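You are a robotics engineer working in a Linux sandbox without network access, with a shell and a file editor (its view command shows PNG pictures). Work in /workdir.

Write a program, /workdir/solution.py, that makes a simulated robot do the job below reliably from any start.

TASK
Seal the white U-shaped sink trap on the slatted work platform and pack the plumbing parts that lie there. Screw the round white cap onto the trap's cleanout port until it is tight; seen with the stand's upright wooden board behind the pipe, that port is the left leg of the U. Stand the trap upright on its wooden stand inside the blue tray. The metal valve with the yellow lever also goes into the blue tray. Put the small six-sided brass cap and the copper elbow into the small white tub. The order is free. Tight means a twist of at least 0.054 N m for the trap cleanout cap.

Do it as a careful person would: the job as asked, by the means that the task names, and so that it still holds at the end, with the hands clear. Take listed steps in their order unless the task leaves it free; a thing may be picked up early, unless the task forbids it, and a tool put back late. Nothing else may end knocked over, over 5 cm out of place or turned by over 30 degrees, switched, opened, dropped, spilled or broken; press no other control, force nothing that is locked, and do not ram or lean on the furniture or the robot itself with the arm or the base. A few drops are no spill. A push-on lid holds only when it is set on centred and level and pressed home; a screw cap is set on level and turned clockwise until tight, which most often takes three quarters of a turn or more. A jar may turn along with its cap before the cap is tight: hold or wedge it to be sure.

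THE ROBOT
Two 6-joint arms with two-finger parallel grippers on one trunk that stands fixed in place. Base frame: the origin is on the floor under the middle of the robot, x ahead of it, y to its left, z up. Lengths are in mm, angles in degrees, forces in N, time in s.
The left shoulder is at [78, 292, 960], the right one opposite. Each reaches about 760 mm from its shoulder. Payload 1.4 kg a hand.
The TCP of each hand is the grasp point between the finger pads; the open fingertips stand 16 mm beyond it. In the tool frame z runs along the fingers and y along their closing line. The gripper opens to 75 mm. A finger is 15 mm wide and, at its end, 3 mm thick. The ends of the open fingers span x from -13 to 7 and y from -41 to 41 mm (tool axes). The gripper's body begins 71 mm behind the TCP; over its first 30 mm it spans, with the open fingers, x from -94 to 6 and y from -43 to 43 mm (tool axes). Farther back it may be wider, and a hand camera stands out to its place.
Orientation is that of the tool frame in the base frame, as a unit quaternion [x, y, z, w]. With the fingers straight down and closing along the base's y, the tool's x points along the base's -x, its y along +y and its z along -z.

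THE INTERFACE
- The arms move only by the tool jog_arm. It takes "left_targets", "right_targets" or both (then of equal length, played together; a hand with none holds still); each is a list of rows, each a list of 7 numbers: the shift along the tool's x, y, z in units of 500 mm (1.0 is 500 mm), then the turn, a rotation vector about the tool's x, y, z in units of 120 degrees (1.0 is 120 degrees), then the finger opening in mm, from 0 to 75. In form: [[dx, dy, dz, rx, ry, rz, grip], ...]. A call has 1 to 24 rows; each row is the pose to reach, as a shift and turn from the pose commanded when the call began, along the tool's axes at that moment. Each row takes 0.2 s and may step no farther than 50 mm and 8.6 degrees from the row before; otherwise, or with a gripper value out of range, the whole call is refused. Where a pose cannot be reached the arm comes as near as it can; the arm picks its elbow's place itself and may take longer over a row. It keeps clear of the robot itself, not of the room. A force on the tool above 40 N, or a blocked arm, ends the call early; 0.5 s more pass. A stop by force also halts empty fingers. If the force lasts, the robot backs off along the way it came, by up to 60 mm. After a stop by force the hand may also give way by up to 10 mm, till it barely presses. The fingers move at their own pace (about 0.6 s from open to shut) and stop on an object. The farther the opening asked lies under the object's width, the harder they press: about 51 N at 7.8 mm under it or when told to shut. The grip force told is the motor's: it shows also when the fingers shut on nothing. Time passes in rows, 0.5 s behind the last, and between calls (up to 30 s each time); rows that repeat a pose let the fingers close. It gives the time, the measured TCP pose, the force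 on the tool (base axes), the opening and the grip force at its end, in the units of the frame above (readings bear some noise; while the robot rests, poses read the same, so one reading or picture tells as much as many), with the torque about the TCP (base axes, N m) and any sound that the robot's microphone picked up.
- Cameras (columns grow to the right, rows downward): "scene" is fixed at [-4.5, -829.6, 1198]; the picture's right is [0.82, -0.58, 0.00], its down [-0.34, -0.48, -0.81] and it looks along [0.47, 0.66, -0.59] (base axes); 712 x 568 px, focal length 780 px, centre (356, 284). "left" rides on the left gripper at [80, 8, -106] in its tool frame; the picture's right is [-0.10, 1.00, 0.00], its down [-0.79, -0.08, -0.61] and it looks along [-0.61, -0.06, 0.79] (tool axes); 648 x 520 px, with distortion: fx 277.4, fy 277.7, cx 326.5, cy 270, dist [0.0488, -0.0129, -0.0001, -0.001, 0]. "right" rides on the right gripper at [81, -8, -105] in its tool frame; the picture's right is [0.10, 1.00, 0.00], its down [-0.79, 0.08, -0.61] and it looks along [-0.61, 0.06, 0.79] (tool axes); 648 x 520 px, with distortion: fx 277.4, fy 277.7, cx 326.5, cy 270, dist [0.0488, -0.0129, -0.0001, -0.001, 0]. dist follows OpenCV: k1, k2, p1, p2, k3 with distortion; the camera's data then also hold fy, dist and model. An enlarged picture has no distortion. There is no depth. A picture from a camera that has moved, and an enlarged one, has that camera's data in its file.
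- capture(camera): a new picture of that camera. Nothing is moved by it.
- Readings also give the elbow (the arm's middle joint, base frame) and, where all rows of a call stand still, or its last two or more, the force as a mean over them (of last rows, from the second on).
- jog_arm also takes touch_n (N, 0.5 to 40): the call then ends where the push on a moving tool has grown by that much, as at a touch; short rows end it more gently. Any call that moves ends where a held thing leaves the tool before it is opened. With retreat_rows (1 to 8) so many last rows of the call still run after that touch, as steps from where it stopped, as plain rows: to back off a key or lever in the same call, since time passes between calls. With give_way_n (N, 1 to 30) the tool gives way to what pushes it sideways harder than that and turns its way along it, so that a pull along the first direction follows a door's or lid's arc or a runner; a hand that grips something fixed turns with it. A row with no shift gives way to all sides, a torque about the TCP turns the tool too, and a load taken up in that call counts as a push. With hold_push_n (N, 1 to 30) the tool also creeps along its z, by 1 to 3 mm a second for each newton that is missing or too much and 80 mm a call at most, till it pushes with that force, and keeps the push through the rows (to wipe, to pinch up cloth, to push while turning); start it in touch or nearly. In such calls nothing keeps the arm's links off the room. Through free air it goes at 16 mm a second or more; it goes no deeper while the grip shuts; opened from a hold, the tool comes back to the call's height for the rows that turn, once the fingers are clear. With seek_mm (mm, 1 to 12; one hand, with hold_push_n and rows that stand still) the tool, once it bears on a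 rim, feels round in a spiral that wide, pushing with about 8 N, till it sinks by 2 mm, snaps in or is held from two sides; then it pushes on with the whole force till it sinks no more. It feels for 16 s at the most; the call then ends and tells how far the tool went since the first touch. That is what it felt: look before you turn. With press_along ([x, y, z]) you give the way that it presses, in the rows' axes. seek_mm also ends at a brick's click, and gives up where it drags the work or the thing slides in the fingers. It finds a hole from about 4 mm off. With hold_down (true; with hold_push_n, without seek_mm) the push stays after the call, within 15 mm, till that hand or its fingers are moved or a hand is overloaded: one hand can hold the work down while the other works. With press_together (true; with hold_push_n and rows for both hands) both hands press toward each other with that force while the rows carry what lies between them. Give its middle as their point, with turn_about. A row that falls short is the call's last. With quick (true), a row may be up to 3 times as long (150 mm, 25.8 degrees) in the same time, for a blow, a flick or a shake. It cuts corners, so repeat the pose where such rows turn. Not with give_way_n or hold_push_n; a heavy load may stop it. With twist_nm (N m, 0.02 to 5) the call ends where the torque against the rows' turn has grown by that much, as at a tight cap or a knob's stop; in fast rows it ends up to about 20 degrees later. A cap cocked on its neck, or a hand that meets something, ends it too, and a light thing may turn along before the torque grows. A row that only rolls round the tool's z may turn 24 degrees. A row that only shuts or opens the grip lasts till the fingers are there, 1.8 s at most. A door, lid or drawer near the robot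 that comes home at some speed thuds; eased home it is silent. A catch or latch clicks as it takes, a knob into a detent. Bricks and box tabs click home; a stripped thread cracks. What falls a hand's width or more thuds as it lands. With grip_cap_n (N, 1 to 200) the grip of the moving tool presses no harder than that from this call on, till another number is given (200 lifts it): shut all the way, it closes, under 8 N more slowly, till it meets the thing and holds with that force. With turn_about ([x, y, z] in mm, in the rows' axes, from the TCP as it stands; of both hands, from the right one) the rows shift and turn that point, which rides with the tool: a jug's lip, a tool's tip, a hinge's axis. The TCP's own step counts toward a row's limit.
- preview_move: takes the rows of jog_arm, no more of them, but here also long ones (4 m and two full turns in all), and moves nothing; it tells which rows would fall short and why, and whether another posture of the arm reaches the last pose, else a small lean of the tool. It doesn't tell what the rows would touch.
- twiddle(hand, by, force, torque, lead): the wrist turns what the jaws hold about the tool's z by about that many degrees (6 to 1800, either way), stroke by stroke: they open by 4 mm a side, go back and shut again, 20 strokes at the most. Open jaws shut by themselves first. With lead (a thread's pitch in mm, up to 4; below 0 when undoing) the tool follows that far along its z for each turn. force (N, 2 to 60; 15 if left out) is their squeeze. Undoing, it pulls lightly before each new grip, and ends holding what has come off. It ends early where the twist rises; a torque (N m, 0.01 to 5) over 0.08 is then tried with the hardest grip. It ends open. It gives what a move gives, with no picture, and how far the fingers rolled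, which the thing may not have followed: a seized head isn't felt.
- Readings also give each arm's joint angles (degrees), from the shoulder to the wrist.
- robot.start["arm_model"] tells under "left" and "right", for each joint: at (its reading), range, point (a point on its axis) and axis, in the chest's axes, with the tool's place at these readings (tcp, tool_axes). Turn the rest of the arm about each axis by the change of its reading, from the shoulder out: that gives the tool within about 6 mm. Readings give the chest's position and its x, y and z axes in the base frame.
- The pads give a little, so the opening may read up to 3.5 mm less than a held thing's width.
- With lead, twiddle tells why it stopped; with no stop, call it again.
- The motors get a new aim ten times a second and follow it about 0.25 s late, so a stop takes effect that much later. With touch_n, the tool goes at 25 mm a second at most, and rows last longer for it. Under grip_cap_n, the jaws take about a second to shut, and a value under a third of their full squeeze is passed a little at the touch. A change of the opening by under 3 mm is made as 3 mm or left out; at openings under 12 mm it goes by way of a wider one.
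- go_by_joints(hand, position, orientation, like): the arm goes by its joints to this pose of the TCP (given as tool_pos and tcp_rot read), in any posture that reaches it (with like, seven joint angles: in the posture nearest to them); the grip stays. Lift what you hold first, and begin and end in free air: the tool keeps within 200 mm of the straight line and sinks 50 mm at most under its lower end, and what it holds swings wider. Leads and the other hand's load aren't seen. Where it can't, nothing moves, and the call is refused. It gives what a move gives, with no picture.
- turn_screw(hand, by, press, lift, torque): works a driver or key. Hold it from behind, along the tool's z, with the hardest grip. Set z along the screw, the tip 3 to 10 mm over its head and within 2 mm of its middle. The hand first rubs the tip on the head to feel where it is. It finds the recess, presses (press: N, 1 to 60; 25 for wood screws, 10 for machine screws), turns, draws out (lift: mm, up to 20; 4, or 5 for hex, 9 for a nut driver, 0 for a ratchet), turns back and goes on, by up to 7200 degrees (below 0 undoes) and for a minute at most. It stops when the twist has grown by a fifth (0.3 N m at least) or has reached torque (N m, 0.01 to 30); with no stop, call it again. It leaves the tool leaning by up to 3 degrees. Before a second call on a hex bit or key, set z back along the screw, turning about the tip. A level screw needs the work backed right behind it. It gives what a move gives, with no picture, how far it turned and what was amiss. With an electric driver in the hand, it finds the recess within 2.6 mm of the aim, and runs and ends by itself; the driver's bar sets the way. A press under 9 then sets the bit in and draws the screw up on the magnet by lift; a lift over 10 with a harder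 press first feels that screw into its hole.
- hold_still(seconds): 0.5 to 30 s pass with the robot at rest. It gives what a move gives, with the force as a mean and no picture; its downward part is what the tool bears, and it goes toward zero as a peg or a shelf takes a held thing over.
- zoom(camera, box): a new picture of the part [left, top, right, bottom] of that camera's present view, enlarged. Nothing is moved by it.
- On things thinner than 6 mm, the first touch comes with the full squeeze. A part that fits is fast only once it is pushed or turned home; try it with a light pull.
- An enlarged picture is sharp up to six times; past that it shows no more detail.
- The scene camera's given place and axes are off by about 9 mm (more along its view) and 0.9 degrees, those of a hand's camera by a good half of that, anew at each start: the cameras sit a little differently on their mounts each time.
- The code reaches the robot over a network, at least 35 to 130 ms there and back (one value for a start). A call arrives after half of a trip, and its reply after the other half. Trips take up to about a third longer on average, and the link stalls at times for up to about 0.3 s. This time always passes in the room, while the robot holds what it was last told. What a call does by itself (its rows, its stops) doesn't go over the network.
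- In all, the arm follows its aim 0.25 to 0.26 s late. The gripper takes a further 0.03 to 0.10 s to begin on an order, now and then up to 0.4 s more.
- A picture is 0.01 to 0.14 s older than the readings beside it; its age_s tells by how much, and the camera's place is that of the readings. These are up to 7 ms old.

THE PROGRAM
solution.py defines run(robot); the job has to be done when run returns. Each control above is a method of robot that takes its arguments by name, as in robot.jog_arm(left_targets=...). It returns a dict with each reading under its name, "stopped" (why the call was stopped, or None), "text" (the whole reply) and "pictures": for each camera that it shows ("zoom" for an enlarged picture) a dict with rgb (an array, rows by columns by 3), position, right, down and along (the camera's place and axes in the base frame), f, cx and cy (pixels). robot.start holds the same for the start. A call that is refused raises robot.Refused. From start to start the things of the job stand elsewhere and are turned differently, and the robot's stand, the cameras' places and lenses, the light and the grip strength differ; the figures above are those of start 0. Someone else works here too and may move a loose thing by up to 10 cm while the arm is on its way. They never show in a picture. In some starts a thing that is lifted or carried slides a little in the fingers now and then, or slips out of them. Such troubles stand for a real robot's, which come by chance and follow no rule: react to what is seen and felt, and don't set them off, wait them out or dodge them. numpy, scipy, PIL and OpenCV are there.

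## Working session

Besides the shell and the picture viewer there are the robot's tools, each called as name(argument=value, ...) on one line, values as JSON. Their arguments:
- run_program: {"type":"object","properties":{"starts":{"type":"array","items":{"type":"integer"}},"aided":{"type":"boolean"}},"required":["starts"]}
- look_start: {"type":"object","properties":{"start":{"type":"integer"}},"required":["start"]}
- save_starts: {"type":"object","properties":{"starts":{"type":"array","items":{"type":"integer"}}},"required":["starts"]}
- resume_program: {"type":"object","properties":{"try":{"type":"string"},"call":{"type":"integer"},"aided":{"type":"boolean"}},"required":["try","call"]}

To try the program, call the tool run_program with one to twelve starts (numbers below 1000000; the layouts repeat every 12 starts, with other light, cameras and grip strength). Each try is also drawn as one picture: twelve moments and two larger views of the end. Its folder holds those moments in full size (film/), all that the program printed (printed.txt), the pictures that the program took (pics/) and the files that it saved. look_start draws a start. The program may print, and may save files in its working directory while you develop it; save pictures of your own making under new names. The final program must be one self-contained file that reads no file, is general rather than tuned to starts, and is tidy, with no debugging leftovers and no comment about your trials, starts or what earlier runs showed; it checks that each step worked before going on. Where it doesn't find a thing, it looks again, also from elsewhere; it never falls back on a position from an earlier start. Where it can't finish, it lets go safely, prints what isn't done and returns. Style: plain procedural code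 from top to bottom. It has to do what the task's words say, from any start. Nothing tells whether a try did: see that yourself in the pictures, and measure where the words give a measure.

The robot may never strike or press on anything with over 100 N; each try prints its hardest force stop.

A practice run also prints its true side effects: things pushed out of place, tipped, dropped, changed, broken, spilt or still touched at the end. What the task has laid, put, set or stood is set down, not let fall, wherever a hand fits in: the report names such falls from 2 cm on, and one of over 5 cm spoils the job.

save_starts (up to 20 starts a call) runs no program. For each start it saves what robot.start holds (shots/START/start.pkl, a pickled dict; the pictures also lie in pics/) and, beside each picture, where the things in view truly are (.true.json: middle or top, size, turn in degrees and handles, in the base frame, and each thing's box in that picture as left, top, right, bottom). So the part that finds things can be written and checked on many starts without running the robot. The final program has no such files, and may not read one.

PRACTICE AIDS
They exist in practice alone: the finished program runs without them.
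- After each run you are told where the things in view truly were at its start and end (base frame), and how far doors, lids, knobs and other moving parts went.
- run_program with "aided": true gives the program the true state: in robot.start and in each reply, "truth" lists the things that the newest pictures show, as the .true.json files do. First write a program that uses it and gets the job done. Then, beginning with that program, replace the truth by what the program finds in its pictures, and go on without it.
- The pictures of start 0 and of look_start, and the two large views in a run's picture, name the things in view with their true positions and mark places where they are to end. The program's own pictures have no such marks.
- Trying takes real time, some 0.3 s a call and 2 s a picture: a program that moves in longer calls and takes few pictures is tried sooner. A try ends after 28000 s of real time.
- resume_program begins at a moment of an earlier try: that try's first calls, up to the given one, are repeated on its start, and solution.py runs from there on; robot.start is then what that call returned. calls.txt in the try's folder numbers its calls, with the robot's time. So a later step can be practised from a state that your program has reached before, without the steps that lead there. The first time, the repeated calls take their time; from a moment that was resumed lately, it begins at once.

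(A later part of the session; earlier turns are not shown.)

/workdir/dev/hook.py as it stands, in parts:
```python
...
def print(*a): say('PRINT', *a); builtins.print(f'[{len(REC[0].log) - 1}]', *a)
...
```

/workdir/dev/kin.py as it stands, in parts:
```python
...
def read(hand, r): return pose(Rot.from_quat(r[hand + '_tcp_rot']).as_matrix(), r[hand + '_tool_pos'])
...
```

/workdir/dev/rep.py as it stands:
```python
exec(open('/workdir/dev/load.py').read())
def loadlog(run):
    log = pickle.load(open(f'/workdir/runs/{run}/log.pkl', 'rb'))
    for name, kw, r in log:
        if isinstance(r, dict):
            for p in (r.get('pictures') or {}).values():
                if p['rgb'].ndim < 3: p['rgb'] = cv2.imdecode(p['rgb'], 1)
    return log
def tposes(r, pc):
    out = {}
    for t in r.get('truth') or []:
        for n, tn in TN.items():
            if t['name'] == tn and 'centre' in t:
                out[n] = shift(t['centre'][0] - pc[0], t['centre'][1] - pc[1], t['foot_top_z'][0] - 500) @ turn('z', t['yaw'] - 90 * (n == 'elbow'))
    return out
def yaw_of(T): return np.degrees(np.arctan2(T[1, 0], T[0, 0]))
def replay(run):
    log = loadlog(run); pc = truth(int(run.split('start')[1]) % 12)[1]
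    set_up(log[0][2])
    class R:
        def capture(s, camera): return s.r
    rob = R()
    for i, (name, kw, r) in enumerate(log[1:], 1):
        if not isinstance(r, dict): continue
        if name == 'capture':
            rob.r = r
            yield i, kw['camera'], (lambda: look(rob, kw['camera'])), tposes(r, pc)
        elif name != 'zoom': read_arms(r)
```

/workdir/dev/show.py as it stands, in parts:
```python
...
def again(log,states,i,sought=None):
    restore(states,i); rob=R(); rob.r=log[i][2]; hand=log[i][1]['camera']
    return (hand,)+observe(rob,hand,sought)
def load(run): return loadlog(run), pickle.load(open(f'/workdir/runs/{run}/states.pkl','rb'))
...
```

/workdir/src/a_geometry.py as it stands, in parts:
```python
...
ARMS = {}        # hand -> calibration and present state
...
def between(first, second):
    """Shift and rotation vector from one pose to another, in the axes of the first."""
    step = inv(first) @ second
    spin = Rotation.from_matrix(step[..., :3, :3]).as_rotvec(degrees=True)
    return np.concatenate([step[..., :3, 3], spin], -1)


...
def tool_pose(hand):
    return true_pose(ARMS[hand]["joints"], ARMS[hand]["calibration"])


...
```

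```bash
cd /workdir; cat src/b_vision.py; cat dev/hook.py dev/ed.py dev/show.py
```

```text
# ---------------------------------------------------------------- pictures

def sample(image, pixels):
    flat = pixels.reshape(-1, 2).astype(np.float32)
    table = np.zeros((len(flat) // 512 + 1, 512, 2), np.float32)
    table.reshape(-1, 2)[:len(flat)] = flat
    values = cv2.remap(image, table, None, cv2.INTER_LINEAR).reshape(-1, *image.shape[2:])
    return values[:len(flat)].reshape(pixels.shape[:-1] + image.shape[2:])


def project(view, pose, points):
    """Pixels of points whose frame has this pose in the camera's axes."""
    local = apply(pose, points)
    return local[..., :2] / np.maximum(local[..., 2:], 5) * view["focal"] + view["centre"]


def paint(image, view, pose, parts, value, rim=0):
    """Fill the silhouettes of convex parts."""
    for corners in parts:
        if apply(pose, corners)[:, 2].min() > 5:
            hull = cv2.convexHull(project(view, pose, corners).round().astype(np.int32))
            cv2.fillConvexPoly(image, hull, value)
            if rim:
                cv2.polylines(image, [hull], True, value, 2 * rim)


def make_view(picture):
    """The undistorted picture with the images that edges are sought in."""
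    focal = np.array([picture["f"], picture.get("fy", picture["f"])])
    centre = np.array([picture["cx"], picture["cy"]])
    lens = np.array([[focal[0], 0, centre[0]], [0, focal[1], centre[1]], [0, 0, 1]])
    distortion = np.array(picture.get("dist", np.zeros(5)), float)
    rgb = np.asarray(picture["rgb"], np.float32)
    valid = cv2.undistort(np.ones(rgb.shape[:2], np.float32), lens, distortion)
    rgb = cv2.GaussianBlur(cv2.undistort(rgb, lens, distortion), (0, 0), 0.6)
    warmth = rgb[..., 0] - 0.7 * rgb[..., 2]
    return dict(focal=focal, centre=centre, tone=np.log(rgb + 4), dark=-np.log(rgb.mean(2) + 10),
                warmth=warmth / max(np.percentile(warmth, 90), 10),
                clear=cv2.erode(valid, np.ones((7, 7), np.uint8), borderValue=0).round())


def contrast(image, pixels, normals, gap=0.8):
    """Step across an edge: signed in a grey image, its size in a colour image."""
    step = sample(image, pixels - gap * normals) - sample(image, pixels + gap * normals)
    return step if image.ndim == 2 else norm(step, axis=-1)


def edge_pixels(view, pose, points, directions):
    pixels = project(view, pose, points)
    along = unit(project(view, pose, points + 0.1 * directions) - pixels)
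    return pixels, along[..., ::-1] * [-1, 1]


def nearest_edges(image, pixels, normals, reach, faint):
    """How far along each normal the picture's edge lies, and whether there is one."""
    steps = np.linspace(-1, 1, 25)
    strength = contrast(image, pixels[:, None] + (reach[:, None] * steps)[..., None] * normals[:, None],
                        normals[:, None])
    rows = np.arange(len(pixels))
    peak = (strength[:, 1:-1] >= strength[:, :-2]) & (strength[:, 1:-1] > strength[:, 2:])
    merit = np.minimum(strength, 3 * faint + 0.2 * strength) * np.exp(-steps ** 2)
    best = np.where(peak, merit[:, 1:-1], -9).argmax(1) + 1
    before, top, after = (strength[rows, best + k] for k in (-1, 0, 1))
    fine = np.clip(0.5 * (before - after) / np.minimum(before - 2 * top + after, -1e-6), -1, 1)
    return reach * (steps[best] + fine / 12), peak.any(1) & (top > faint)


def fit_edges(view, image, faint, model, placing, state, prior, reaches, noise):
    """Adjust a state till the model's edges lie on the picture's.

    placing(state) is the model's pose in the camera's axes, model(pose) its edges, and prior the
    expected state with its information matrix. Returns the state, its information, and the offset
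    in pixels of each edge point in view (9 where no edge is found).
    """
    expected, information = prior
    known, offsets = information, np.zeros(0)
    for reach in reaches:
        pose = placing(state)
        points, directions = model(pose)
        pixels, normals = edge_pixels(view, pose, points, directions)
        seen = sample(view["clear"], pixels) > 0.99
        if seen.sum() < 8:
            return state, information, np.zeros(0)
        points, pixels, normals = points[seen], pixels[seen], normals[seen]
        reach = np.clip(reach * view["focal"][0] / apply(pose, points)[:, 2], 2.5, 24)
        offsets, found = nearest_edges(image, pixels, normals, reach, faint)
        targets = pixels + offsets[:, None] * normals
        for _ in range(3):
            probes = state + np.vstack([0 * state, 1e-3 * np.eye(len(state))])
            misses = ((project(view, placing(probes), points) - targets) * normals).sum(-1)
            slopes = (misses[1:] - misses[0]) / 1e-3
            weighted = slopes * found / (noise * (1 + (misses[0] / (0.35 * reach)) ** 2)) ** 2
            known = weighted @ slopes.T + information
            state = state - np.linalg.solve(known, weighted @ misses[0] + information @ (state - expected))
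        offsets = np.where(found, abs(misses[0]), 9)
    return state, known, offsets


def prior_of(expected, spread):
    return np.asarray(expected, float), np.diag(1 / np.square(spread))


# ---------------------------------------------------------------- calibration

def finger_edges(opening):
    points, directions = [], []
    for side in (-1, 1):
        corners = ((FINGER_OUTLINE + [0, opening / 2, 0]) * [1, side, 1])[::side]
        for start, end in zip(corners, corners[1:]):
            for share in np.linspace(0.15, 0.85, int(norm(end - start) / 3) + 1):
                points.append(start + share * (end - start))
                directions.append(unit(end - start))
    return np.array(points), np.array(directions)


def calibrate_mount(hand, view):
    """Find where the camera sits on the gripper from the outline of the open fingers."""
    arm = ARMS[hand]
    edges = finger_edges(arm["opening"])
    sideways = np.arange(-15, 15.1, 1.5)
    shifts = np.stack(grid(sideways, sideways, np.arange(-36, 36.1, 3), [0], [0], [0]), -1)

    def placing(state):
        return motion(state) @ inv(arm["mount"])

    normals = edge_pixels(view, placing(np.zeros(6)), *edges)[1]
    merit = np.clip(contrast(view["dark"], project(view, placing(shifts), edges[0]), normals, 2.5), -0.5, 0.5)
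    state, _, offsets = fit_edges(view, view["dark"], 0.1, lambda pose: edges, placing, shifts[merit.mean(1).argmax()],
                                  prior_of(np.zeros(6), [4, 4, 10, 0.35, 0.35, 0.35]), (2, 1.5, 1, 1), 0.7)
    if (offsets < 0.7).sum() < 0.6 * len(edges[0]):
        raise Trouble(f"the {hand} fingers are not recognised in their picture")
    arm["mount"] = inv(placing(state))


def slat_edges(camera_x):
    """The long edges of the slats, directed so that the wood lies on the same side of each."""
    slat, side, y = grid(SLATS, (-1, 1), np.arange(-492, 493, 8))
    depth = np.where(side * (camera_x - slat) > 0, 2, 1)  # a rounded edge shows lower on the camera's side
    return np.stack([slat + side * SLAT_HALF, y, -depth], -1), np.outer(side, [0, 1, 0])


def search_platform(view, camera):
    """Rough camera pose over the slats, for a camera known to some degrees and a platform somewhere ahead."""
    slopes = np.stack([cv2.Sobel(view["warmth"], cv2.CV_32F, *order) for order in ((1, 0), (0, 1))], -1)
    size = norm(slopes, axis=-1) * view["clear"]
    rows, columns = np.nonzero(size > np.percentile(size, 90))
    pixels, across = np.stack([columns, rows], -1)[::4], unit(slopes[rows, columns])[::4]
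    rays, beside, ahead = (np.c_[(p - view["centre"]) / view["focal"], np.ones(len(p))] @ camera[:3, :3].T
                           for p in (pixels, pixels + across[:, ::-1] * [-1, 1], pixels + across))
    planes = unit(np.cross(rays, beside))
    useful = (abs(planes[:, 1]) < 0.2) & (unit(rays)[:, 2] < -0.3)
    rays, rising = rays[useful], np.sign(((ahead - rays) * planes).sum(-1) * planes[:, 0])[useful]
    slat, side = grid(SLATS, (-1, 1))
    comb = np.exp(-0.5 * ((np.arange(-200, 201, 2)[:, None] - slat - side * SLAT_HALF) / 2.5) ** 2) @ -side
    tilts = np.arange(-7, 7.1, 1.75)
    best = -np.inf, camera
    for spin in motion(np.stack(grid([0], [0], [0], tilts, tilts, np.arange(-7, 7.1, 0.875)), -1)):
        x = camera[0, 3] - camera[2, 3] * (rays @ spin[0, :3]) / (rays @ spin[2, :3])
        votes = np.correlate(np.bincount(np.clip(x / 2 + 176.5, 0, 352).astype(int), rising, 353)[1:-1], comb)
        if votes.max() > best[0]:
            place = camera[:3, 3] - [2 * votes.argmax() - 150, 0, 0]
            best = votes.max(), shift(*place) @ spin @ shift(*-camera[:3, 3]) @ camera
    return best[1]


def platform_middle(view, camera):
    """The x and y of the middle of the slats, for a camera that may be out by whole slats and along them."""
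    xs, ys = (SLATS[1] - SLATS[0]) * np.arange(-5, 6), np.arange(-800, 801, 4)
    slat, y, side = grid(xs, ys, (-1, 1))
    pixels, normals = edge_pixels(view, inv(camera), np.stack([slat + side * SLAT_HALF, y, 0 * y - 1], -1),
                                  np.outer(side, [0, 1, 0]))
    steps = np.clip(contrast(view["warmth"], pixels, normals, 1.2), -0.1, 0.1) - 0.015
    votes = (steps * sample(view["clear"], pixels)).reshape(len(xs), len(ys), 2).sum(-1)
    votes = cv2.blur(votes, (PLATFORM_HALF[1] // 2 + 1, len(SLATS)), borderType=cv2.BORDER_CONSTANT)
    i, j = np.unravel_index(votes.argmax(), votes.shape)
    return xs[i], ys[j]


def align(hand, view):
    """Match the picture to the slats, update the arm's calibration and set the view's camera pose."""
    arm = ARMS[hand]
    expected, doubt = arm["calibration"].copy(), arm["doubt"].copy()
    expected[18:] = doubt[18:] = doubt[:, 18:] = 0
    doubt[18:, 18:] = np.diag(CALIBRATION_SPREAD[18:] ** 2)
    doubt[:3, :3] += np.diag([0.1, 1, 0.1])

    def placing(state):
        return inv(true_pose(arm["joints"], state) @ arm["mount"])

    def fit(state):
        state, known, offsets = fit_edges(view, view["warmth"], 0.08, lambda pose: slat_edges(inv(pose)[0, 3]),
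                                          placing, state, (expected, inv(doubt)), (14, 8, 4, 3), 3)
        return state, known, (offsets < 0.8).sum() > max(40, 0.45 * (offsets < 9).sum())

    state, known, view["aligned"] = fit(expected)
    if not arm["aligned"]:
        camera = inv(placing(expected))
        rough = search_platform(view, camera) @ inv(camera) @ motion(expected[:6])
        state, known, view["aligned"] = fit(np.r_[between(np.eye(4), rough), expected[6:]])
        if view["aligned"]:
            state[:2] -= platform_middle(view, inv(placing(state)))
            expected[1] = state[1]
            state, known, view["aligned"] = fit(state)
    if view["aligned"]:
        arm.update(calibration=state, doubt=inv(known), aligned=True)
    view["camera"] = tool_pose(hand) @ arm["mount"]


# ---------------------------------------------------------------- finding things

RARITY = dict(white=0, blue=0.7, yellow=1, copper=1)  # how surely a colour belongs to a thing


def add_colours(hand, view):
    """How much each pixel looks like each material (0 to 1), judged against the platform's wood."""
    tint = view["tone"] - view["tone"][..., 1:2] * np.float32([1, 0, 1])
    slat, x, y = grid(SLATS, (-10, 0, 10), np.arange(-490, 491, 4))
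    pixels = project(view, inv(view["camera"]), np.stack([slat + x, y, 0 * y], -1))
    wood, woods = sample(tint, pixels[sample(view["clear"], pixels) > 0.99]), ARMS[hand]["woods"]
    if len(wood) and view["aligned"]:
        woods.append(np.median(wood[np.argsort(wood[:, 0] - wood[:, 2])[len(wood) // 4:]], axis=0))
    if woods:
        usual, leeway = np.median(woods, axis=0), np.float32([0.03, 0.3, 0.03])
        tint -= np.clip(woods[-1], usual - leeway, usual + leeway)
    red, green, blue = cv2.split(cv2.GaussianBlur(tint, (0, 0), 0.8))
    cool = (blue - red) / 2
    view["colours"] = dict(
        white=ramp(cool, 0.05, 0.11) * ramp(cool, 0.33, 0.26) * ramp(green, -1.1, -0.7),
        blue=ramp(cool, 0.22, 0.34) * ramp(green, -2, -1.6),
        yellow=ramp(-blue - red, 0.04, 0.16) * ramp(-blue, 0.06, 0.16),
        copper=ramp(red + 0.4 * blue, 0.03, 0.09) * ramp(green, -1.6, -1.1))


def corners_of(name):
    return [corners for corners, _ in SHAPES[name]["parts"]]


def add_edge_maps(view):
    """For each of eight level directions, how much an edge of that direction lies near each pixel."""
    right, down = (cv2.Sobel(view["tone"], cv2.CV_32F, *order, scale=0.25) for order in ((1, 0), (0, 1)))
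    xx, xy, yy = (cv2.GaussianBlur(product.sum(2), (0, 0), 0.7) for product in (right ** 2, right * down, down ** 2))
    angle = 0.5 * np.arctan2(2 * xy, xx - yy)
    rows, columns = np.indices(angle.shape)
    offset = (columns - view["centre"][0]) * np.cos(angle) + (rows - view["centre"][1]) * np.sin(angle)
    planes = np.stack([np.cos(angle), np.sin(angle), -offset / view["focal"][0]], -1) @ view["camera"][:3, :3].T
    heading = np.arctan2(planes[..., 0], -planes[..., 1])
    strength = ramp(np.sqrt(np.hypot(xx - yy, 2 * xy)), 0.05, 0.16) * (1 - 0.5 * np.sin(heading) ** 60)
    width = 2 * int(np.clip(2.7 * view["focal"][0] / view["camera"][2, 3], 1, 4)) + 1
    spread = cv2.getStructuringElement(cv2.MORPH_ELLIPSE, (width, width))
    maps = [cv2.dilate((strength * np.cos(heading - k * np.pi / 8) ** 8).astype(np.float32), spread) for k in range(8)]
    view["edge maps"] = np.stack(maps, -1)


def candidates(view, name, count, area):
    """Upright poses within an area (x range, y range) that best match the picture's edges and colours."""
    shape, cell = SHAPES[name], 3
    points, directions = outline(shape, np.array([1.0, 1, 5000]))
    keep = np.flatnonzero(abs(directions[:, 2]) < 0.5)
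    keep = keep[::len(keep) // 80 + 1]
    points, directions = points[keep], directions[keep]
    heights, level = np.unique(5 * np.round(points[:, 2] / 5), return_inverse=True)
    radius = norm(points[:, :2], axis=1).max() + 8
    pad = int(radius / cell) + 2
    xs, ys = (np.arange(low - pad * cell, high + pad * cell, cell) for low, high in area)

    def layer(image, z):
        pixels = project(view, inv(view["camera"]), np.stack(grid(xs, ys, [z]), -1))
        clear = sample(view["clear"], pixels)[:, None]
        values = sample(image, pixels).reshape(len(pixels), -1) * clear + 0.4 * (1 - clear)
        return values.T.reshape(-1, len(xs), len(ys))

    colour = np.min([layer(view["colours"][shape["colour"]], z) for z in shape["band"]], axis=0)
    layers = np.vstack([layer(view["edge maps"], z) for z in heights] + [colour])
    windows = np.lib.stride_tricks.sliding_window_view((250 * layers).astype(np.uint8),
                                                       (len(xs) - 2 * pad, len(ys) - 2 * pad), (1, 2))
    spots = np.stack(grid(*[np.linspace(-radius, radius, 13)] * 2, [np.mean(shape["band"])]), -1)
    spots = spots[norm(spots[:, :2], axis=1) <= radius]
    coloured = [planes for planes, part in zip(shape["planes"], shape["parts"]) if part[1] == shape["colour"]]
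    body, near = (np.any([inside(planes, spots, margin) for planes in coloured], axis=0) for margin in (-1, 2))
    weights = body / body.sum() - RARITY[shape["colour"]] * ~near / (~near).sum()
    spots, weights = spots[weights != 0], weights[weights != 0].astype(np.float32)
    yaws = np.linspace(0, shape["repeat"], int(shape["repeat"] * radius / 380) + 1, endpoint=False)
    merits = []
    for yaw in yaws:
        i, j = (apply(turn("z", yaw), points)[:, :2] / cell + pad).round().astype(int).T
        heading = np.round((np.degrees(np.arctan2(directions[:, 1], directions[:, 0])) + yaw) / 22.5).astype(int)
        edges = windows[8 * level + heading % 8, i, j].sum(0, dtype=np.uint16) / len(i)
        i, j = (apply(turn("z", yaw), spots)[:, :2] / cell + pad).round().astype(int).T
        tint = np.tensordot(weights, windows[-1, i, j], 1) * (0.25 + RARITY[shape["colour"]])
        merits.append((edges + tint) / 250)
    merits, poses = np.array(merits), []
    while len(poses) < count and merits.max() > 0.6:
        k, i, j = np.unravel_index(merits.argmax(), merits.shape)
        poses.append(shift(xs[i + pad], ys[j + pad], 0) @ turn("z", yaws[k]))
        alike = abs((yaws - yaws[k] + shape["repeat"] / 2) % shape["repeat"] - shape["repeat"] / 2) <= 25
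        merits[alike, max(i - 3, 0):i + 4, max(j - 3, 0):j + 4] = 0
    return poses


def fit_thing(view, name, pose, spread, reaches, frame=None):
    """Fit a thing's pose, letting it move by about spread in the given frame (its own by default).

    Returns the pose, how well the picture bears it out (0 to 1), and the share of it that is in view.
    """
    shape = SHAPES[name]
    frame = pose if frame is None else frame

    def placing(state):
        return inv(view["camera"]) @ frame @ motion(state) @ inv(frame) @ pose

    def model(local):
        return outline(shape, inv(local)[:3, 3])

    likeness, rarity = view["colours"][shape["colour"]], RARITY[shape["colour"]]
    image = np.dstack([view["tone"] * (1 - 0.5 * rarity), likeness * (0.1 + 0.4 * rarity)])
    local = placing(fit_edges(view, image, 0.06, model, placing, np.zeros(6), prior_of(np.zeros(6), spread),
                              reaches, 1.5)[0])
    pixels, normals = edge_pixels(view, local, *model(local))
    seen = sample(view["clear"], pixels) > 0.99
    area = np.zeros_like(view["clear"])
    for corners, colour in sorted(shape["parts"], key=lambda part: -norm(apply(local, part[0]).mean(0))):
        if colour != "hollow":
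            paint(area, view, local, [corners], int(colour == shape["colour"]))
    if seen.sum() < 8 or not (area * view["clear"]).any():
        return pose, 0, 0
    pixels, normals = pixels[seen], normals[seen]
    across = np.max([contrast(image, pixels + step * normals, normals) for step in (-0.8, 0, 0.8)], axis=0)
    along = contrast(image, pixels, normals[:, ::-1] * [-1, 1])
    edges = ramp(across, 0.03, 0.12) * ramp(along / (across + 0.01), 0.65, 0.3)
    width = 2 * int(5 * view["focal"][0] / norm(local[:3, 3])) + 3
    ring = cv2.dilate(area, np.ones((width, width), np.uint8)) - area
    within, around = (np.average(likeness, weights=part * view["clear"] + 1e-9) for part in (area, ring))
    return view["camera"] @ local, edges.mean() * ramp(within - rarity * around, 0, 0.5 + 0.4 * rarity), seen.mean()



# ---- dev hook
import pickle, time, traceback, builtins, copy
np.set_printoptions(precision=1, suppress=True, linewidth=200)
TN = {'tray': 'parts tray', 'tub': 'small white tub', 'trap': 'sink trap', 'valve': 'ball valve', 'elbow': 'copper elbow', 'white cap': 'trap cleanout cap', 'brass cap': 'brass test cap'}
LIMIT = 1000; NOTES = []; REC = [None]
def say(*a): NOTES.append(f"[{len(REC[0].log) - 1} {REC[0].t:.0f}s] " + ' '.join(map(str, a)))
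def print(*a): say('PRINT', *a); builtins.print(f'[{len(REC[0].log) - 1}]', *a)
class Rec:
    def __init__(s, robot):
        s.r = robot; s.start = robot.start; s.Refused = robot.Refused; s.log = [('start', {}, robot.start)]; s.truth = robot.start.get('truth'); s.t = 0; s.states = {}
    def __getattr__(s, name):
        def call(**kw):
            if s.t > LIMIT: raise TimeoutError('dev limit')
            if name == 'capture': s.states[len(s.log)] = copy.deepcopy((ARMS, THINGS, SCREWING, CHECKED))
            try: r = getattr(s.r, name)(**kw)
            except s.r.Refused as e:
                s.log.append((name, kw, str(e))); say('REFUSED', e); raise
            q = dict(r); s.t = r.get('time_s') or s.t
            if r.get('pictures'): q['pictures'] = {k: dict(p, rgb=cv2.imencode('.png', p['rgb'])[1]) for k, p in r['pictures'].items()}
            s.log.append((name, kw, q)); s.truth = r.get('truth') or s.truth
            ex = {k: v for k, v in r.items() if not (k.startswith(('left_', 'right_', 'chest')) or k in ('text', 'pictures', 'truth', 'time_s')) and v and 'allow' not in k}
            if ex: say('EXTRA', ex)
            return r
        return call
def short(T): return f"({T[0,3]:.0f},{T[1,3]:.0f},{T[2,3]:.0f};{yaw_of(T):.0f})"
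QS = {}
def wrap(fn, before=None, after=None):
    f = globals()[fn]
    def g(*a, **k):
        if before: before(*a, **k)
        r = f(*a, **k)
        if after: after(r, *a, **k)
        return r
    globals()[fn] = g
def _obs(r, robot, hand, sought=None):
    say('look', hand[0], short(tool_pose(hand)), '' if r[1]['aligned'] else 'NOT-ALIGNED', sought or '', '|', *[f"{n[:5]}{'' if n in r[0] else '?'}={q:.2f}{short(p) if n == sought or m > 12 else ''}" for n, (p, q, m) in QS.items() if q > 0.3]); QS.clear()
wrap('locate', after=lambda r, view, name, *a: QS.update({name: (*r, norm((r[0] - THINGS[name])[:2, 3]) if name in THINGS and r[0] is not None else 99)}))
wrap('observe', lambda *a: QS.clear(), _obs)
wrap('take', lambda robot, s: say('TAKE', s['name'], s['hand'], 'w', s['width'], 'tilt', round(np.degrees(np.arccos(min(1, -s['grasp'][2, 2])))), 'cost', round(s.get('cost', 0)), '->', s.get('goal', {}).get('anchor')),
     lambda r, robot, s: say('held', ARMS[s['hand']]['opening'], ARMS[s['hand']]['squeeze'], (inv(s['grasp']) @ inv(ARMS[s['hand']]['hold']))[:3, 3]))
wrap('bring_over', after=lambda r, robot, s: say('place', short(r), short(inv(THINGS.get(s['goal']['anchor'], np.eye(4))) @ r)))
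wrap('let_go', lambda robot, h: say('LET GO', ARMS[h]['held'], short(tool_pose(h) @ ARMS[h]['hold']) if ARMS[h]['held'] else '', ARMS[h]['opening']))
wrap('cap_offset', after=lambda r, robot, h: say('   offset', r, 'turned', round(SCREWING['turned']), 'trap', short(THINGS['trap']), 'hold', ARMS[h]['hold'][:3, 3]))
_run = run
def run(robot):
    rec = REC[0] = Rec(robot); NOTES.clear(); t0 = time.time()
    try: _run(rec)
    except TimeoutError: print('DEV LIMIT')
    except Exception: print(traceback.format_exc())
    builtins.print('turned', round(SCREWING['turned']), 'tight', SCREWING['tight'], 'real', round(time.time() - t0), 'cpu', round(time.process_time()))
    pickle.dump(rec.log, open('log.pkl', 'wb')); pickle.dump(rec.states, open('states.pkl', 'wb')); open('notes.txt', 'w').write('\n'.join(NOTES) + '\n')
def sub(f,a,b):
    f='/workdir/src/'+[n for n in __import__('os').listdir('/workdir/src') if n.startswith(f)][0]
    s=open(f).read(); assert s.count(a)==1,(f,a,s.count(a)); open(f,'w').write(s.replace(a,b))
def func(f,name,text):
    import re
    f='/workdir/src/'+[n for n in __import__('os').listdir('/workdir/src') if n.startswith(f)][0]
    s=open(f).read(); m=re.search(r'^def '+name+r'\(.*?(?=\n\n\n|\Z)',s,re.S|re.M); assert m,name
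    open(f,'w').write(s[:m.start()]+text.strip('\n')+('\n' if m.end()==len(s) else '')+s[m.end():])
# show.py run calls...  -> m.png with overlays of the things as noted after each picture
exec(open('/workdir/dev/rep.py').read())
class R:
    def capture(s,camera): return s.r
def restore(states,i):
    A,T,S=states[i][:3]
    import copy
    ARMS.clear(); ARMS.update(copy.deepcopy(A)); THINGS.clear(); THINGS.update(copy.deepcopy(T)); SCREWING.update(S)
    CHECKED.clear(); CHECKED.update(states[i][3] if len(states[i])>3 else T)
    SHAPES['trap']=trap_shape(S['cap']); GRASPS['trap']=trap_grasps(S['cap'])
    for a in ARMS.values(): a.setdefault('woods',[])
def again(log,states,i,sought=None):
    restore(states,i); rob=R(); rob.r=log[i][2]; hand=log[i][1]['camera']
    return (hand,)+observe(rob,hand,sought)
def load(run): return loadlog(run), pickle.load(open(f'/workdir/runs/{run}/states.pkl','rb'))
if __name__=='__main__':
    log,states=load(sys.argv[1]); ims=[]
    for i in map(int,sys.argv[2:]):
        hand,seen,view=again(log,states,i); arm=ARMS[hand]
        th=[(n,THINGS[n]) for n in THINGS if n!=arm['held']]+([(arm['held'],tool_pose(hand)@arm['hold'])] if arm['held'] else [])
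        im=overlay(view,th,1.0,mask=False); cv2.putText(im,f'{i} {hand} '+' '.join(n[:4] for n in seen),(3,14),0,0.5,(255,255,0),1); ims.append(im)
    mont(ims,'/workdir/m.png',3 if len(ims)!=4 else 2,1.0 if len(ims)<=4 else 0.85)
```

```bash
cd /workdir; cat runs/017_start29/notes.txt | head -60; python dev/pushes.py runs/017_start29
```

```text
[6 6s] look r (-57,-316,253;169)   | tray=1.08(-37,-317,0;117) trap=1.03(94,-52,-1;110) tub?=0.62(158,14,0;41) white?=0.66(153,4,-0;43)
[8 12s] look r (-56,-103,250;-160)   | tray=1.01 trap=1.09 tub=0.93(113,319,-0;71) white=0.99(-83,86,-0;2) valve=0.97(21,156,-0;-140) elbow=1.18(-127,220,0;148) brass=1.14(-144,141,0;47)
[15 24s] look l (-58,338,253;176)   | tub=1.04 white=0.98 valve=1.26 elbow=0.90 brass=1.14
[17 27s] look l (-76,134,249;148)   | trap=0.95 tub=1.04 white=1.00 valve=1.20 elbow=0.95 brass=0.90
[18 33s] TAKE elbow left w 25 tilt 45 cost 239 -> tub
[22 49s] look l (-123,228,63;-123)  elbow | tub=0.66 valve=0.86 elbow=0.85(-121,212,-0;139) brass?=0.45
[26 56s] held 23.4 60.4 [ 0.9  0.  -0.2]
[32 67s] look l (124,298,97;145) NOT-ALIGNED tub | trap?=0.56(179,-109,0;-68) tub=0.89(128,307,3;66)
[32 67s] place (118,292,15;51) (-18,3,11;-15)
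[37 76s] LET GO elbow (120,292,17;51) 23.3
[42 85s] look l (-27,310,199;173)  elbow | tub=1.02(114,307,0;65) white=1.00 valve=1.26 elbow=1.21(113,283,-0;66) brass=1.05
[42 85s] TAKE brass cap left w 26 tilt 34 cost 102 -> tub
[46 93s] look l (-145,131,79;-159)  brass cap | trap=0.97(104,-55,-3;110) tub?=0.56 white=0.86 valve=0.93 brass=0.99(-145,134,-0;48)
[49 99s] PRINT Trouble: the fingers have not got hold of the brass cap
[49 99s] LET GO None  0.0
[54 108s] look l (-28,298,199;172)  elbow | tub=1.05 white=0.90 valve=1.27 elbow?=0.50(122,285,-0;170) brass=1.12(-132,147,-0;27)
[56 112s] look l (-23,304,198;-137)  elbow | tub=1.06 valve=1.38 elbow=1.12(115,291,-0;50)
[56 112s] TAKE brass cap left w 26 tilt 40 cost 106 -> tub
[60 121s] look l (-133,144,79;178)  brass cap | trap=0.86 tub=0.87(109,299,-1;65) white=0.84 valve=0.92 brass=0.86(-129,144,-0;28)
[65 130s] held 24.8 59.0 [ 0.3 -0.  -0.4]
[69 137s] look l (110,310,103;-131)  tub | tub=0.97(114,314,0;66)
[71 139s] look l (121,323,107;-130)  tub | tub=0.91(114,309,1;66) elbow=1.25
[71 139s] place (127,330,20;81) (25,-3,19;15)
[77 149s] LET GO brass cap (132,331,25;82) 24.6
[82 159s] look l (-21,337,199;177)  brass cap | tub?=0.51 white=0.98 valve=1.22 brass=0.91(138,350,0;-6)
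[82 159s] TAKE brass cap left w 26 tilt 34 cost 321 -> tub
[86 168s] look l (133,359,76;144)  brass cap | trap=0.85 tub=0.89(125,321,-0;58) valve=0.85 elbow=0.65(129,295,-0;46)
[86 168s] PRINT Trouble: the brass cap is not where it was
[89 174s] look l (-23,312,200;175)  elbow | tub=1.03 white=0.97 valve=1.31 elbow=1.29(123,306,-0;43)
[91 176s] look l (-22,348,200;179)  brass cap | tub=1.03 white=0.98 valve=1.24 elbow=1.33 brass=1.04(139,353,0;-7)
[94 184s] look r (-96,-307,198;170)  tray | tray=1.05(-35,-318,-0;117) trap=1.03
[94 184s] TAKE valve right w 35 tilt 45 cost 97 -> tray
[99 204s] look r (18,143,77;-137)  valve | tub=0.97 valve=1.11(21,155,-1;-137)
[102 209s] held 33.0 59.9 [ 2.1 -0.  -0.1]
[108 222s] look r (-0,-381,94;-169) NOT-ALIGNED tray | tray=1.00(-32,-324,-1;118) trap=0.93
[108 222s] place (5,-386,2;-167) (-72,-4,3;75)
[110 228s] LET GO valve (10,-388,6;-167) 33.0
[116 239s] look r (-50,-370,197;163)  valve | tray=0.95 trap?=0.48 valve=0.87(11,-386,0;-167)
[116 239s] TAKE trap right w 42 tilt 40 cost 34 -> None
[120 248s] look r (89,-66,176;140)  trap | tray=0.61 trap=1.07(93,-57,1;110) valve?=0.57
[123 254s] held 40.3 59.8 [1.8 0.  0.2]
[129 264s] look r (-45,-86,146;-127)   |
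[129 264s] place (-49,-84,0;-158) (-49,-84,0;-158)
[131 268s] LET GO trap (-49,-83,2;-158) 38.7
[136 277s] look r (-105,-105,198;-157)  trap | tray=0.82 trap=1.06(-48,-85,-0;-152) white=0.97
[136 277s] TAKE white cap right w 50 tilt 0 cost 12 -> trap
[141 290s] look r (-83,78,75;-22)  white cap | white=1.01(-83,81,-0;0)
[144 295s] held 49.0 60.6 [-1.1  0.   0.7]
[149 308s] look r (-42,-79,187;-174)  trap | tray=0.91 trap=1.06(-49,-87,1;-152)
[149 308s] place (-42,-81,142;-152) (-7,0,142;-0)
[151 311s] look r (-41,-81,176;-174)   | tray=0.85 trap=1.05
[151 311s]    offset [-1.4  0.8 26.1] turned 0 trap (-49,-85,0;-152) hold [ 0.2  0.2 19.4]
[153 314s] look r (-42,-82,167;-174)   | tray=0.82 trap=1.01
[153 314s]    offset [ 0.4  1.1 17.2] turned 0 trap (-49,-84,0;-152) hold [-0.1  0.4 19.4]
[155 315s] look r (-41,-81,163;-174)   | tray=0.80 trap=1.06
[155 315s]    offset [-1.4  0.9 13.1] turned 0 trap (-49,-83,0;-152) hold [-0.5  0.8 19.4]
[157 317s] look r (-44,-81,157;-174)   | tray=0.80 trap=0.99
[157 317s]    offset [ 1.5 -0.4  7.4] turned 0 trap (-49,-83,0;-152) hold [-0.6  0.9 19.4]
[159 320s] look r (-40,-79,155;-174)   | tray=0.71 trap=1.01
[159 320s]    offset [-1.4 -0.5  5.3] turned 0 trap (-47,-82,0;-152) hold [-0.9  1.  19.4]
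017_start29 49 brass [13,8,0,-25,0] | 65 brass [4,3,2,-19,8] | 77 tub [16,17,0,-3,0] | 77 elbow [18,25,0,-6,0] | 78R brass [-3,4,-19,-14,-20] | 78 tub [-8,0,0,-5,0] | 78 elbow [-9,-5,0,-5,0]
```

```bash
cd /workdir; cat dev/rep.py dev/moves.py dev/pushes.py; grep -n "PRINT" runs/017_*/notes.txt
```

```text
exec(open('/workdir/dev/load.py').read())
def loadlog(run):
    log = pickle.load(open(f'/workdir/runs/{run}/log.pkl', 'rb'))
    for name, kw, r in log:
        if isinstance(r, dict):
            for p in (r.get('pictures') or {}).values():
                if p['rgb'].ndim < 3: p['rgb'] = cv2.imdecode(p['rgb'], 1)
    return log
def tposes(r, pc):
    out = {}
    for t in r.get('truth') or []:
        for n, tn in TN.items():
            if t['name'] == tn and 'centre' in t:
                out[n] = shift(t['centre'][0] - pc[0], t['centre'][1] - pc[1], t['foot_top_z'][0] - 500) @ turn('z', t['yaw'] - 90 * (n == 'elbow'))
    return out
def yaw_of(T): return np.degrees(np.arctan2(T[1, 0], T[0, 0]))
def replay(run):
    log = loadlog(run); pc = truth(int(run.split('start')[1]) % 12)[1]
    set_up(log[0][2])
    class R:
        def capture(s, camera): return s.r
    rob = R()
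    for i, (name, kw, r) in enumerate(log[1:], 1):
        if not isinstance(r, dict): continue
        if name == 'capture':
            rob.r = r
            yield i, kw['camera'], (lambda: look(rob, kw['camera'])), tposes(r, pc)
        elif name != 'zoom': read_arms(r)
# list true motions of things that are not held
import pickle,sys,numpy as np
TN = {'parts tray':'tray','small white tub':'tub','sink trap':'trap','ball valve':'valve','copper elbow':'elbow','trap cleanout cap':'white cap','brass test cap':'brass cap'}
for run in sys.argv[1:]:
    log=pickle.load(open(f'/workdir/runs/{run}/log.pkl','rb')); states=pickle.load(open(f'/workdir/runs/{run}/states.pkl','rb'))
    last={}; print(run)
    for i,(name,kw,r) in enumerate(log):
        if not isinstance(r,dict): continue
        for t in r.get('truth') or []:
            if t['name'] in TN and 'centre' in t:
                n=TN[t['name']]; v=np.array(t['centre']+[t['yaw'],t.get('tilt',0)])
                if n in last and (abs(v-last[n][1])[:3].max()>2.5 or abs((v[3]-last[n][1][3]+180)%360-180)>2.5): print('  ',last[n][0],i,name,n,last[n][1],'->',v)
                last[n]=i,v
# motions of things that are not held, slides of held things
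exec(open('/workdir/dev/load.py').read())
import re
NT={v:k for k,v in TN.items()}
for run in sys.argv[1:]:
    run=run.rstrip('/').split('/')[-1]
    log=pickle.load(open(f'/workdir/runs/{run}/log.pkl','rb')); notes=open(f'/workdir/runs/{run}/notes.txt').read()
    held={}; cur=None; ev={}
    for m in re.finditer(r'\[(\d+) \d+s\] (TAKE (.*?) (?:left|right)|held|LET GO|PRINT Trouble: .*left the tool)',notes):
        if m[3]: nm=m[3]
        elif m[2]=='held': ev[int(m[1])+1]=nm
        elif m[2]=='LET GO': ev[int(m[1])+1]='-'+nm
        else: ev[int(m[1])]='-'+nm
    last={}; out=[]; rel={}
    for i,(name,kw,r) in enumerate(log):
        if i in ev: cur=None if ev[i][0]=='-' else ev[i]; rel[ev[i].lstrip('-')]=i
        if not isinstance(r,dict): continue
        for t in r.get('truth') or []:
            if t['name'] in NT and 'centre' in t:
                n=NT[t['name']]; v=np.array(t['centre']+[t['yaw'],t.get('tilt',0)])
                if n in last and n!=cur and not (n=='white cap' and cur=='trap') and not (n=='trap' and cur=='white cap' and abs(v-last[n][1])[:3].max()<6):
                    d=v-last[n][1]; d[3]=(d[3]+180)%360-180
                    if abs(d[:3]).max()>3.5 or abs(d[3:]).max()>4: out.append(f"{i if last[n][0]==i-1 else str(last[n][0])+'-'+str(i)}{'R' if 0<=i-rel.get(n,-9)<3 else ''} {n[:5]} {d.astype(int).tolist()}".replace(', ',','))
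                last[n]=i,v
    print(run,' | '.join(out))
runs/017_start24/notes.txt:21:[64 126s] PRINT Trouble: the brass cap has to be taken another way
runs/017_start24/notes.txt:25:[73 148s] PRINT Trouble: the brass cap has to be taken another way
runs/017_start24/notes.txt:136:[322 719s] PRINT Trouble: the valve is not found
runs/017_start24/notes.txt:152:[364 842s] PRINT Trouble: the valve is not found
runs/017_start24/notes.txt:168:[406 966s] PRINT Trouble: the valve is not found
runs/017_start24/notes.txt:172:[416 1001s] PRINT DEV LIMIT
runs/017_start25/notes.txt:97:[222 485s] PRINT All done.
runs/017_start26/notes.txt:110:[262 571s] PRINT All done.
runs/017_start27/notes.txt:9:[28 66s] PRINT Trouble: the left arm was held up (stopped in row 4 (left hand): the held thing left the tool; the commanded pose is now the measured one)
runs/017_start27/notes.txt:109:[287 616s] PRINT All done.
runs/017_start28/notes.txt:100:[235 498s] PRINT All done.
runs/017_start29/notes.txt:14:[49 99s] PRINT Trouble: the fingers have not got hold of the brass cap
runs/017_start29/notes.txt:28:[86 168s] PRINT Trouble: the brass cap is not where it was
runs/017_start29/notes.txt:107:[247 512s] PRINT All done.
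runs/017_start30/notes.txt:96:[212 476s] PRINT All done.
runs/017_start31/notes.txt:36:[111 253s] PRINT Trouble: the white cap has to be taken another way
runs/017_start31/notes.txt:94:[200 428s] PRINT Trouble: the trap has to be taken another way
runs/017_start31/notes.txt:98:[206 440s] PRINT Trouble: the trap has to be taken another way
runs/017_start31/notes.txt:111:[245 518s] PRINT All done.
runs/017_start32/notes.txt:97:[223 475s] PRINT All done.
runs/017_start33/notes.txt:96:[213 453s] PRINT All done.
runs/017_start34/notes.txt:10:[32 69s] PRINT Trouble: the left arm was held up (stopped in row 6 (left hand): the held thing left the tool; the commanded pose is now the measured one)
runs/017_start34/notes.txt:103:[251 506s] PRINT All done.
runs/017_start35/notes.txt:97:[215 461s] PRINT All done.
```

```bash
cd /workdir; python dev/show.py 017_start29 46 60 69 71 82 86; python - <<'E'
exec(open('/workdir/dev/rep.py').read())
log=loadlog('017_start29')
for i in list(range(44,52))+list(range(60,80)):
    n,kw,r=log[i]
    t=[x for x in r.get('truth',[]) if 'brass' in x['name']]
    print(i,n,r['left_tool_pos'],r['left_opening'],r['left_ft_force'],t and (t[0]['centre'],t[0]['yaw'],t[0].get('tilt')))
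E
```

```text
44 jog_arm [355.8, 73.2, 710.1] 44.3 [3.6, -3.0, -4.5] ([359.0, 85.0, 510.0], 110.0, 0)
45 jog_arm [348.7, 72.5, 586.8] 44.3 [-0.2, 1.2, 3.6] ([359.0, 85.0, 510.0], 110.0, 0)Traceback (most recent call last):
  File "<stdin>", line 6, in <module>
KeyError: 'left_tool_pos'
```

View /workdir/m.png

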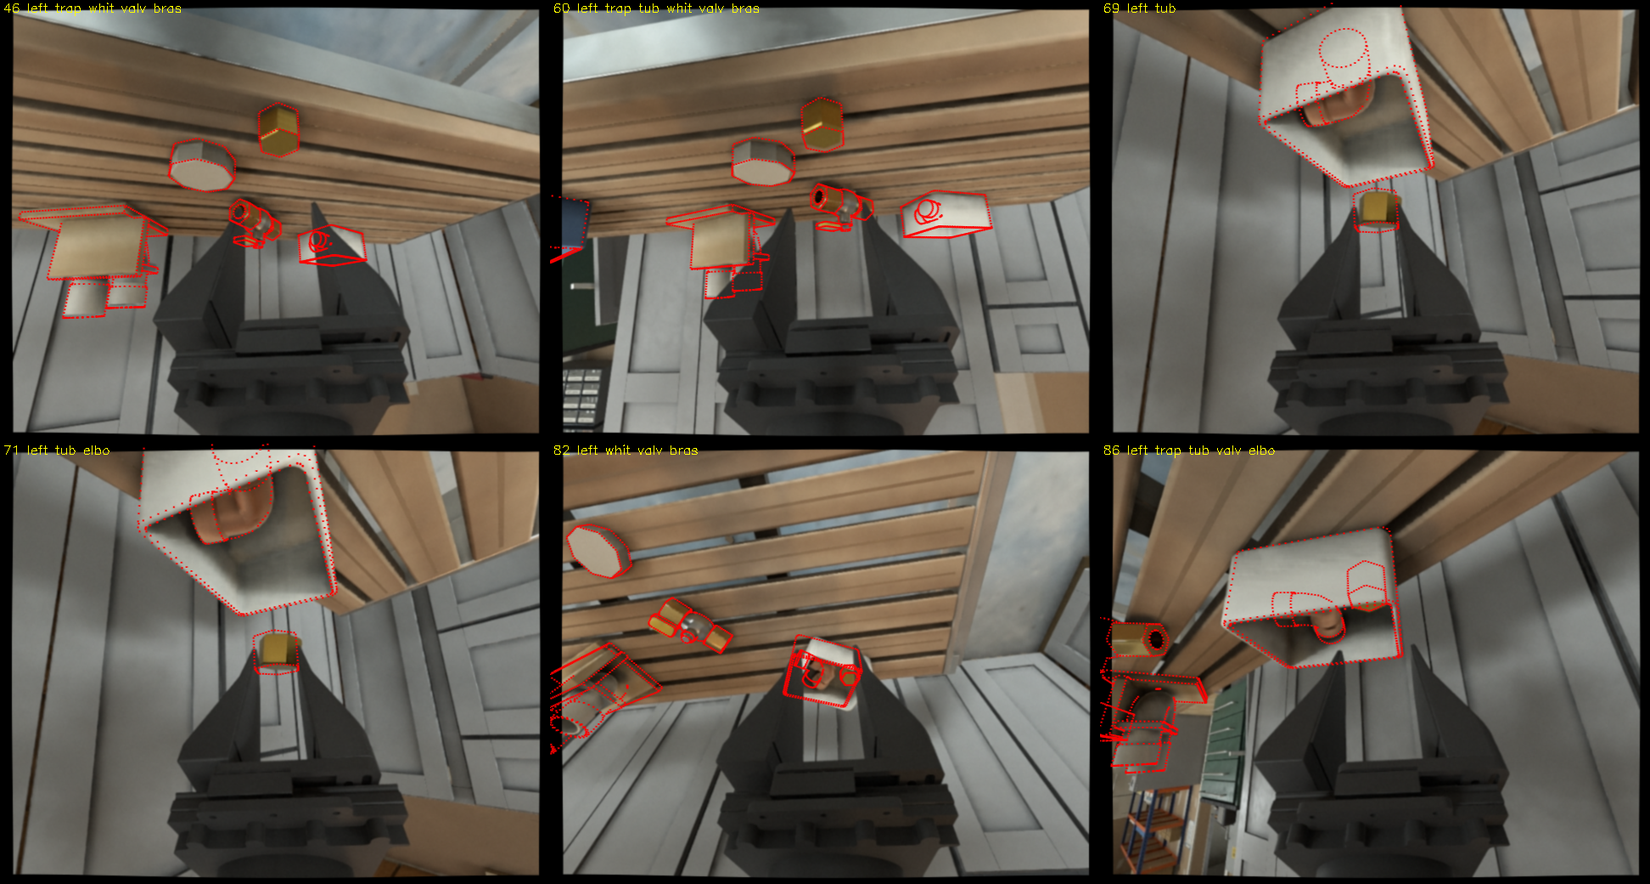

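```bash
cd /workdir; cat > /tmp/a.py <<'E'
exec(open('/workdir/dev/show.py').read().split("if __name__")[0])
log,states=load('017_start29')
for i in list(range(44,52))+list(range(60,80)):
    n,kw,r=log[i]
    if n=='capture': continue
    t=[x for x in r.get('truth',[]) if 'brass' in x['name']]
    print(i,n,r['left_tool_pos'],r['left_opening'],r['left_ft_force'],r['left_joint angles'],t and (t[0]['centre'],t[0]['yaw'],t[0].get('tilt')))
for i in (46,60,69,71):
    hand,seen,view=again(log,states,i); arm=ARMS[hand]
    print(i,arm['calibration'],'\n',between(np.eye(4),arm['mount']))
    if arm['held']:
        tool=tool_pose(hand)
        print('tool',tool[:3,3],'held',(tool@arm['hold'])[:3,3],'true',tposes(log[i][2],(503,-51))['brass cap'][:3,3])
E
python /tmp/a.py
```

```text
44 jog_arm [355.8, 73.2, 710.1] 44.3 [3.6, -3.0, -4.5] [44.6, 40.0, 0.0, 124.0, -1.8, 119.1, 64.4] ([359.0, 85.0, 510.0], 110.0, 0)
45 jog_arm [348.7, 72.5, 586.8] 44.3 [-0.2, 1.2, 3.6] [45.5, 66.0, 0.0, 116.4, -19.9, 119.3, 65.2] ([359.0, 85.0, 510.0], 110.0, 0)
47 jog_arm [342.3, 75.3, 564.7] 44.3 [0.0, 1.0, 2.2] [45.6, 70.4, 0.0, 114.5, -21.8, 118.5, 63.8] ([359.0, 85.0, 510.0], 110.0, 0)
48 jog_arm [340.1, 76.3, 529.1] 44.3 [-0.5, 1.4, 3.2] [45.9, 78.2, 0.0, 109.7, -24.9, 118.7, 63.6] ([359.0, 85.0, 510.0], 110.0, 0)
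49 jog_arm [340.6, 75.2, 529.3] 0.0 [-0.2, 1.1, 3.1] [45.9, 78.2, 0.0, 109.4, -24.4, 118.7, 63.7] ([372.0, 93.0, 510.0], 85.0, 0)
50 jog_arm [340.6, 75.4, 529.3] 10.0 [0.0, 1.0, 2.0] [46.0, 78.2, 0.0, 109.3, -24.4, 119.0, 63.7] ([372.0, 93.0, 510.0], 85.0, 0)
51 jog_arm [343.0, 75.5, 599.5] 10.0 [0.1, -1.5, -2.9] [45.6, 62.9, 0.0, 119.0, -18.9, 118.7, 63.5] ([372.0, 93.0, 510.0], 85.0, 0)
61 jog_arm [354.9, 89.7, 562.7] 44.0 [0.0, 0.9, 2.0] [42.1, 73.7, 0.0, 122.5, -48.5, 113.4, 37.3] ([372.0, 93.0, 510.0], 85.0, 0)
62 jog_arm [356.1, 89.6, 563.5] 44.0 [0.1, -0.2, -4.1] [42.0, 73.6, 0.0, 122.6, -48.7, 113.4, 37.3] ([372.0, 93.0, 510.0], 85.0, 0)
63 jog_arm [352.7, 88.2, 528.7] 44.0 [-0.2, 1.2, 3.1] [42.3, 81.4, 0.0, 116.8, -50.7, 113.1, 37.7] ([372.0, 93.0, 510.0], 85.0, 0)
64 jog_arm [354.3, 90.5, 530.4] 44.0 [-0.1, 0.3, -3.1] [42.0, 81.3, 0.0, 117.4, -51.6, 113.3, 37.2] ([372.0, 93.0, 510.0], 85.0, 0)
65 jog_arm [354.5, 90.5, 530.6] 24.8 [-0.3, -0.4, 0.0] [42.0, 81.3, 0.0, 117.4, -51.6, 113.3, 37.2] ([376.0, 96.0, 512.0], 66.0, 8)
66 jog_arm [353.1, 91.8, 548.7] 24.6 [0.0, -0.1, -3.5] [41.9, 76.9, 0.0, 120.8, -50.1, 113.0, 37.0] ([374.0, 98.0, 530.0], 66.0, 9)
67 jog_arm [355.6, 92.5, 608.0] 24.6 [-0.3, -0.7, -4.9] [41.4, 63.1, 0.0, 129.2, -44.6, 112.7, 36.4] ([376.0, 98.0, 589.0], 66.0, 9)
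68 jog_arm [616.3, 262.5, 604.3] 24.5 [-5.5, 1.5, 2.6] [10.1, 85.7, 0.0, 54.9, 16.3, 123.5, 57.1] ([624.0, 275.0, 587.0], 118.0, 8)
70 jog_arm [627.6, 275.8, 608.5] 24.5 [-8.0, 1.1, 3.4] [8.7, 87.4, 0.0, 50.3, 18.5, 123.6, 56.5] ([635.0, 289.0, 591.0], 120.0, 8)
72 jog_arm [629.2, 277.0, 598.7] 24.5 [-6.4, 0.6, 3.6] [8.5, 89.4, 0.0, 48.7, 17.6, 123.6, 56.2] ([636.0, 290.0, 581.0], 119.0, 8)
73 jog_arm [625.3, 279.0, 596.5] 24.5 [4.5, -2.1, -3.2] [8.4, 89.2, 0.0, 49.4, 17.5, 123.6, 56.2] ([632.0, 292.0, 578.0], 120.0, 8)
74 jog_arm [625.9, 277.5, 596.6] 24.5 [-5.4, 1.7, 3.4] [8.5, 89.3, 0.0, 49.1, 17.7, 123.6, 56.3] ([633.0, 293.0, 579.0], 120.0, 8)
75 jog_arm [627.0, 279.8, 597.8] 24.5 [-6.5, 2.0, 2.7] [8.3, 89.4, 0.0, 48.6, 18.2, 123.6, 56.3] ([634.0, 293.0, 580.0], 120.0, 8)
76 jog_arm [630.7, 277.2, 599.5] 24.5 [11.7, -2.3, -9.0] [8.5, 89.4, 0.0, 48.6, 17.2, 123.6, 56.4] ([637.0, 293.0, 580.0], 120.0, 7)
77 jog_arm [633.5, 279.4, 547.7] 24.6 [0.8, 0.9, 1.9] [8.5, 103.7, 0.0, 31.1, 19.6, 124.8, 56.4] ([642.0, 298.0, 533.0], 124.0, 20)
78 jog_arm [627.4, 279.1, 538.0] 33.5 [4.4, 0.1, -2.1] [8.6, 105.4, 0.0, 29.7, 20.4, 124.6, 56.6] ([639.0, 302.0, 514.0], 110.0, 0)
79 jog_arm [625.5, 279.1, 604.4] 33.5 [6.6, -1.0, -4.4] [8.7, 87.7, 0.0, 51.1, 17.3, 124.7, 56.7] ([639.0, 302.0, 514.0], 110.0, 0)
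46 [-438.8   356.08  439.36    0.37   -1.87   -0.9    -0.     -1.15   -0.52    3.69    0.09    2.82    0.      0.15    0.46    0.58    0.25    0.     -0.01   -0.08    0.01   -0.15    0.28   -0.04] 
 [  83.64    9.02 -110.41  -28.32  -31.58   91.56]
60 [-438.44  354.39  441.      0.28   -1.93   -0.91   -0.     -1.23   -0.14    3.37    0.19    2.92    0.      0.32    0.6     0.25    0.34    0.     -0.     -0.07    0.01   -0.18    0.23    0.04] 
 [  83.64    9.02 -110.41  -28.32  -31.58   91.56]
69 [-439.77  352.58  444.95   -0.08   -2.2    -0.96   -0.     -0.3    -0.72    3.29    0.43    2.85    0.      0.51    0.76    0.88    0.49    0.     -0.02    0.09    0.23    0.6     0.04   -0.17] 
 [  83.64    9.02 -110.41  -28.32  -31.58   91.56]
tool [109.58 310.37 103.28] held [112.77 314.72  81.96] true [121. 326.  74.]
71 [-440.53  352.32  446.55   -0.15   -2.24   -0.92   -0.      0.02   -1.      3.23    0.48    2.88    0.      0.59    0.85    1.08    0.5     0.      0.      0.09    0.16    0.33    0.06   -0.1 ] 
 [  83.64    9.02 -110.41  -28.32  -31.58   91.56]
tool [120.52 323.12 107.42] held [123.83 327.58  86.14] true [132. 340.  78.]
```

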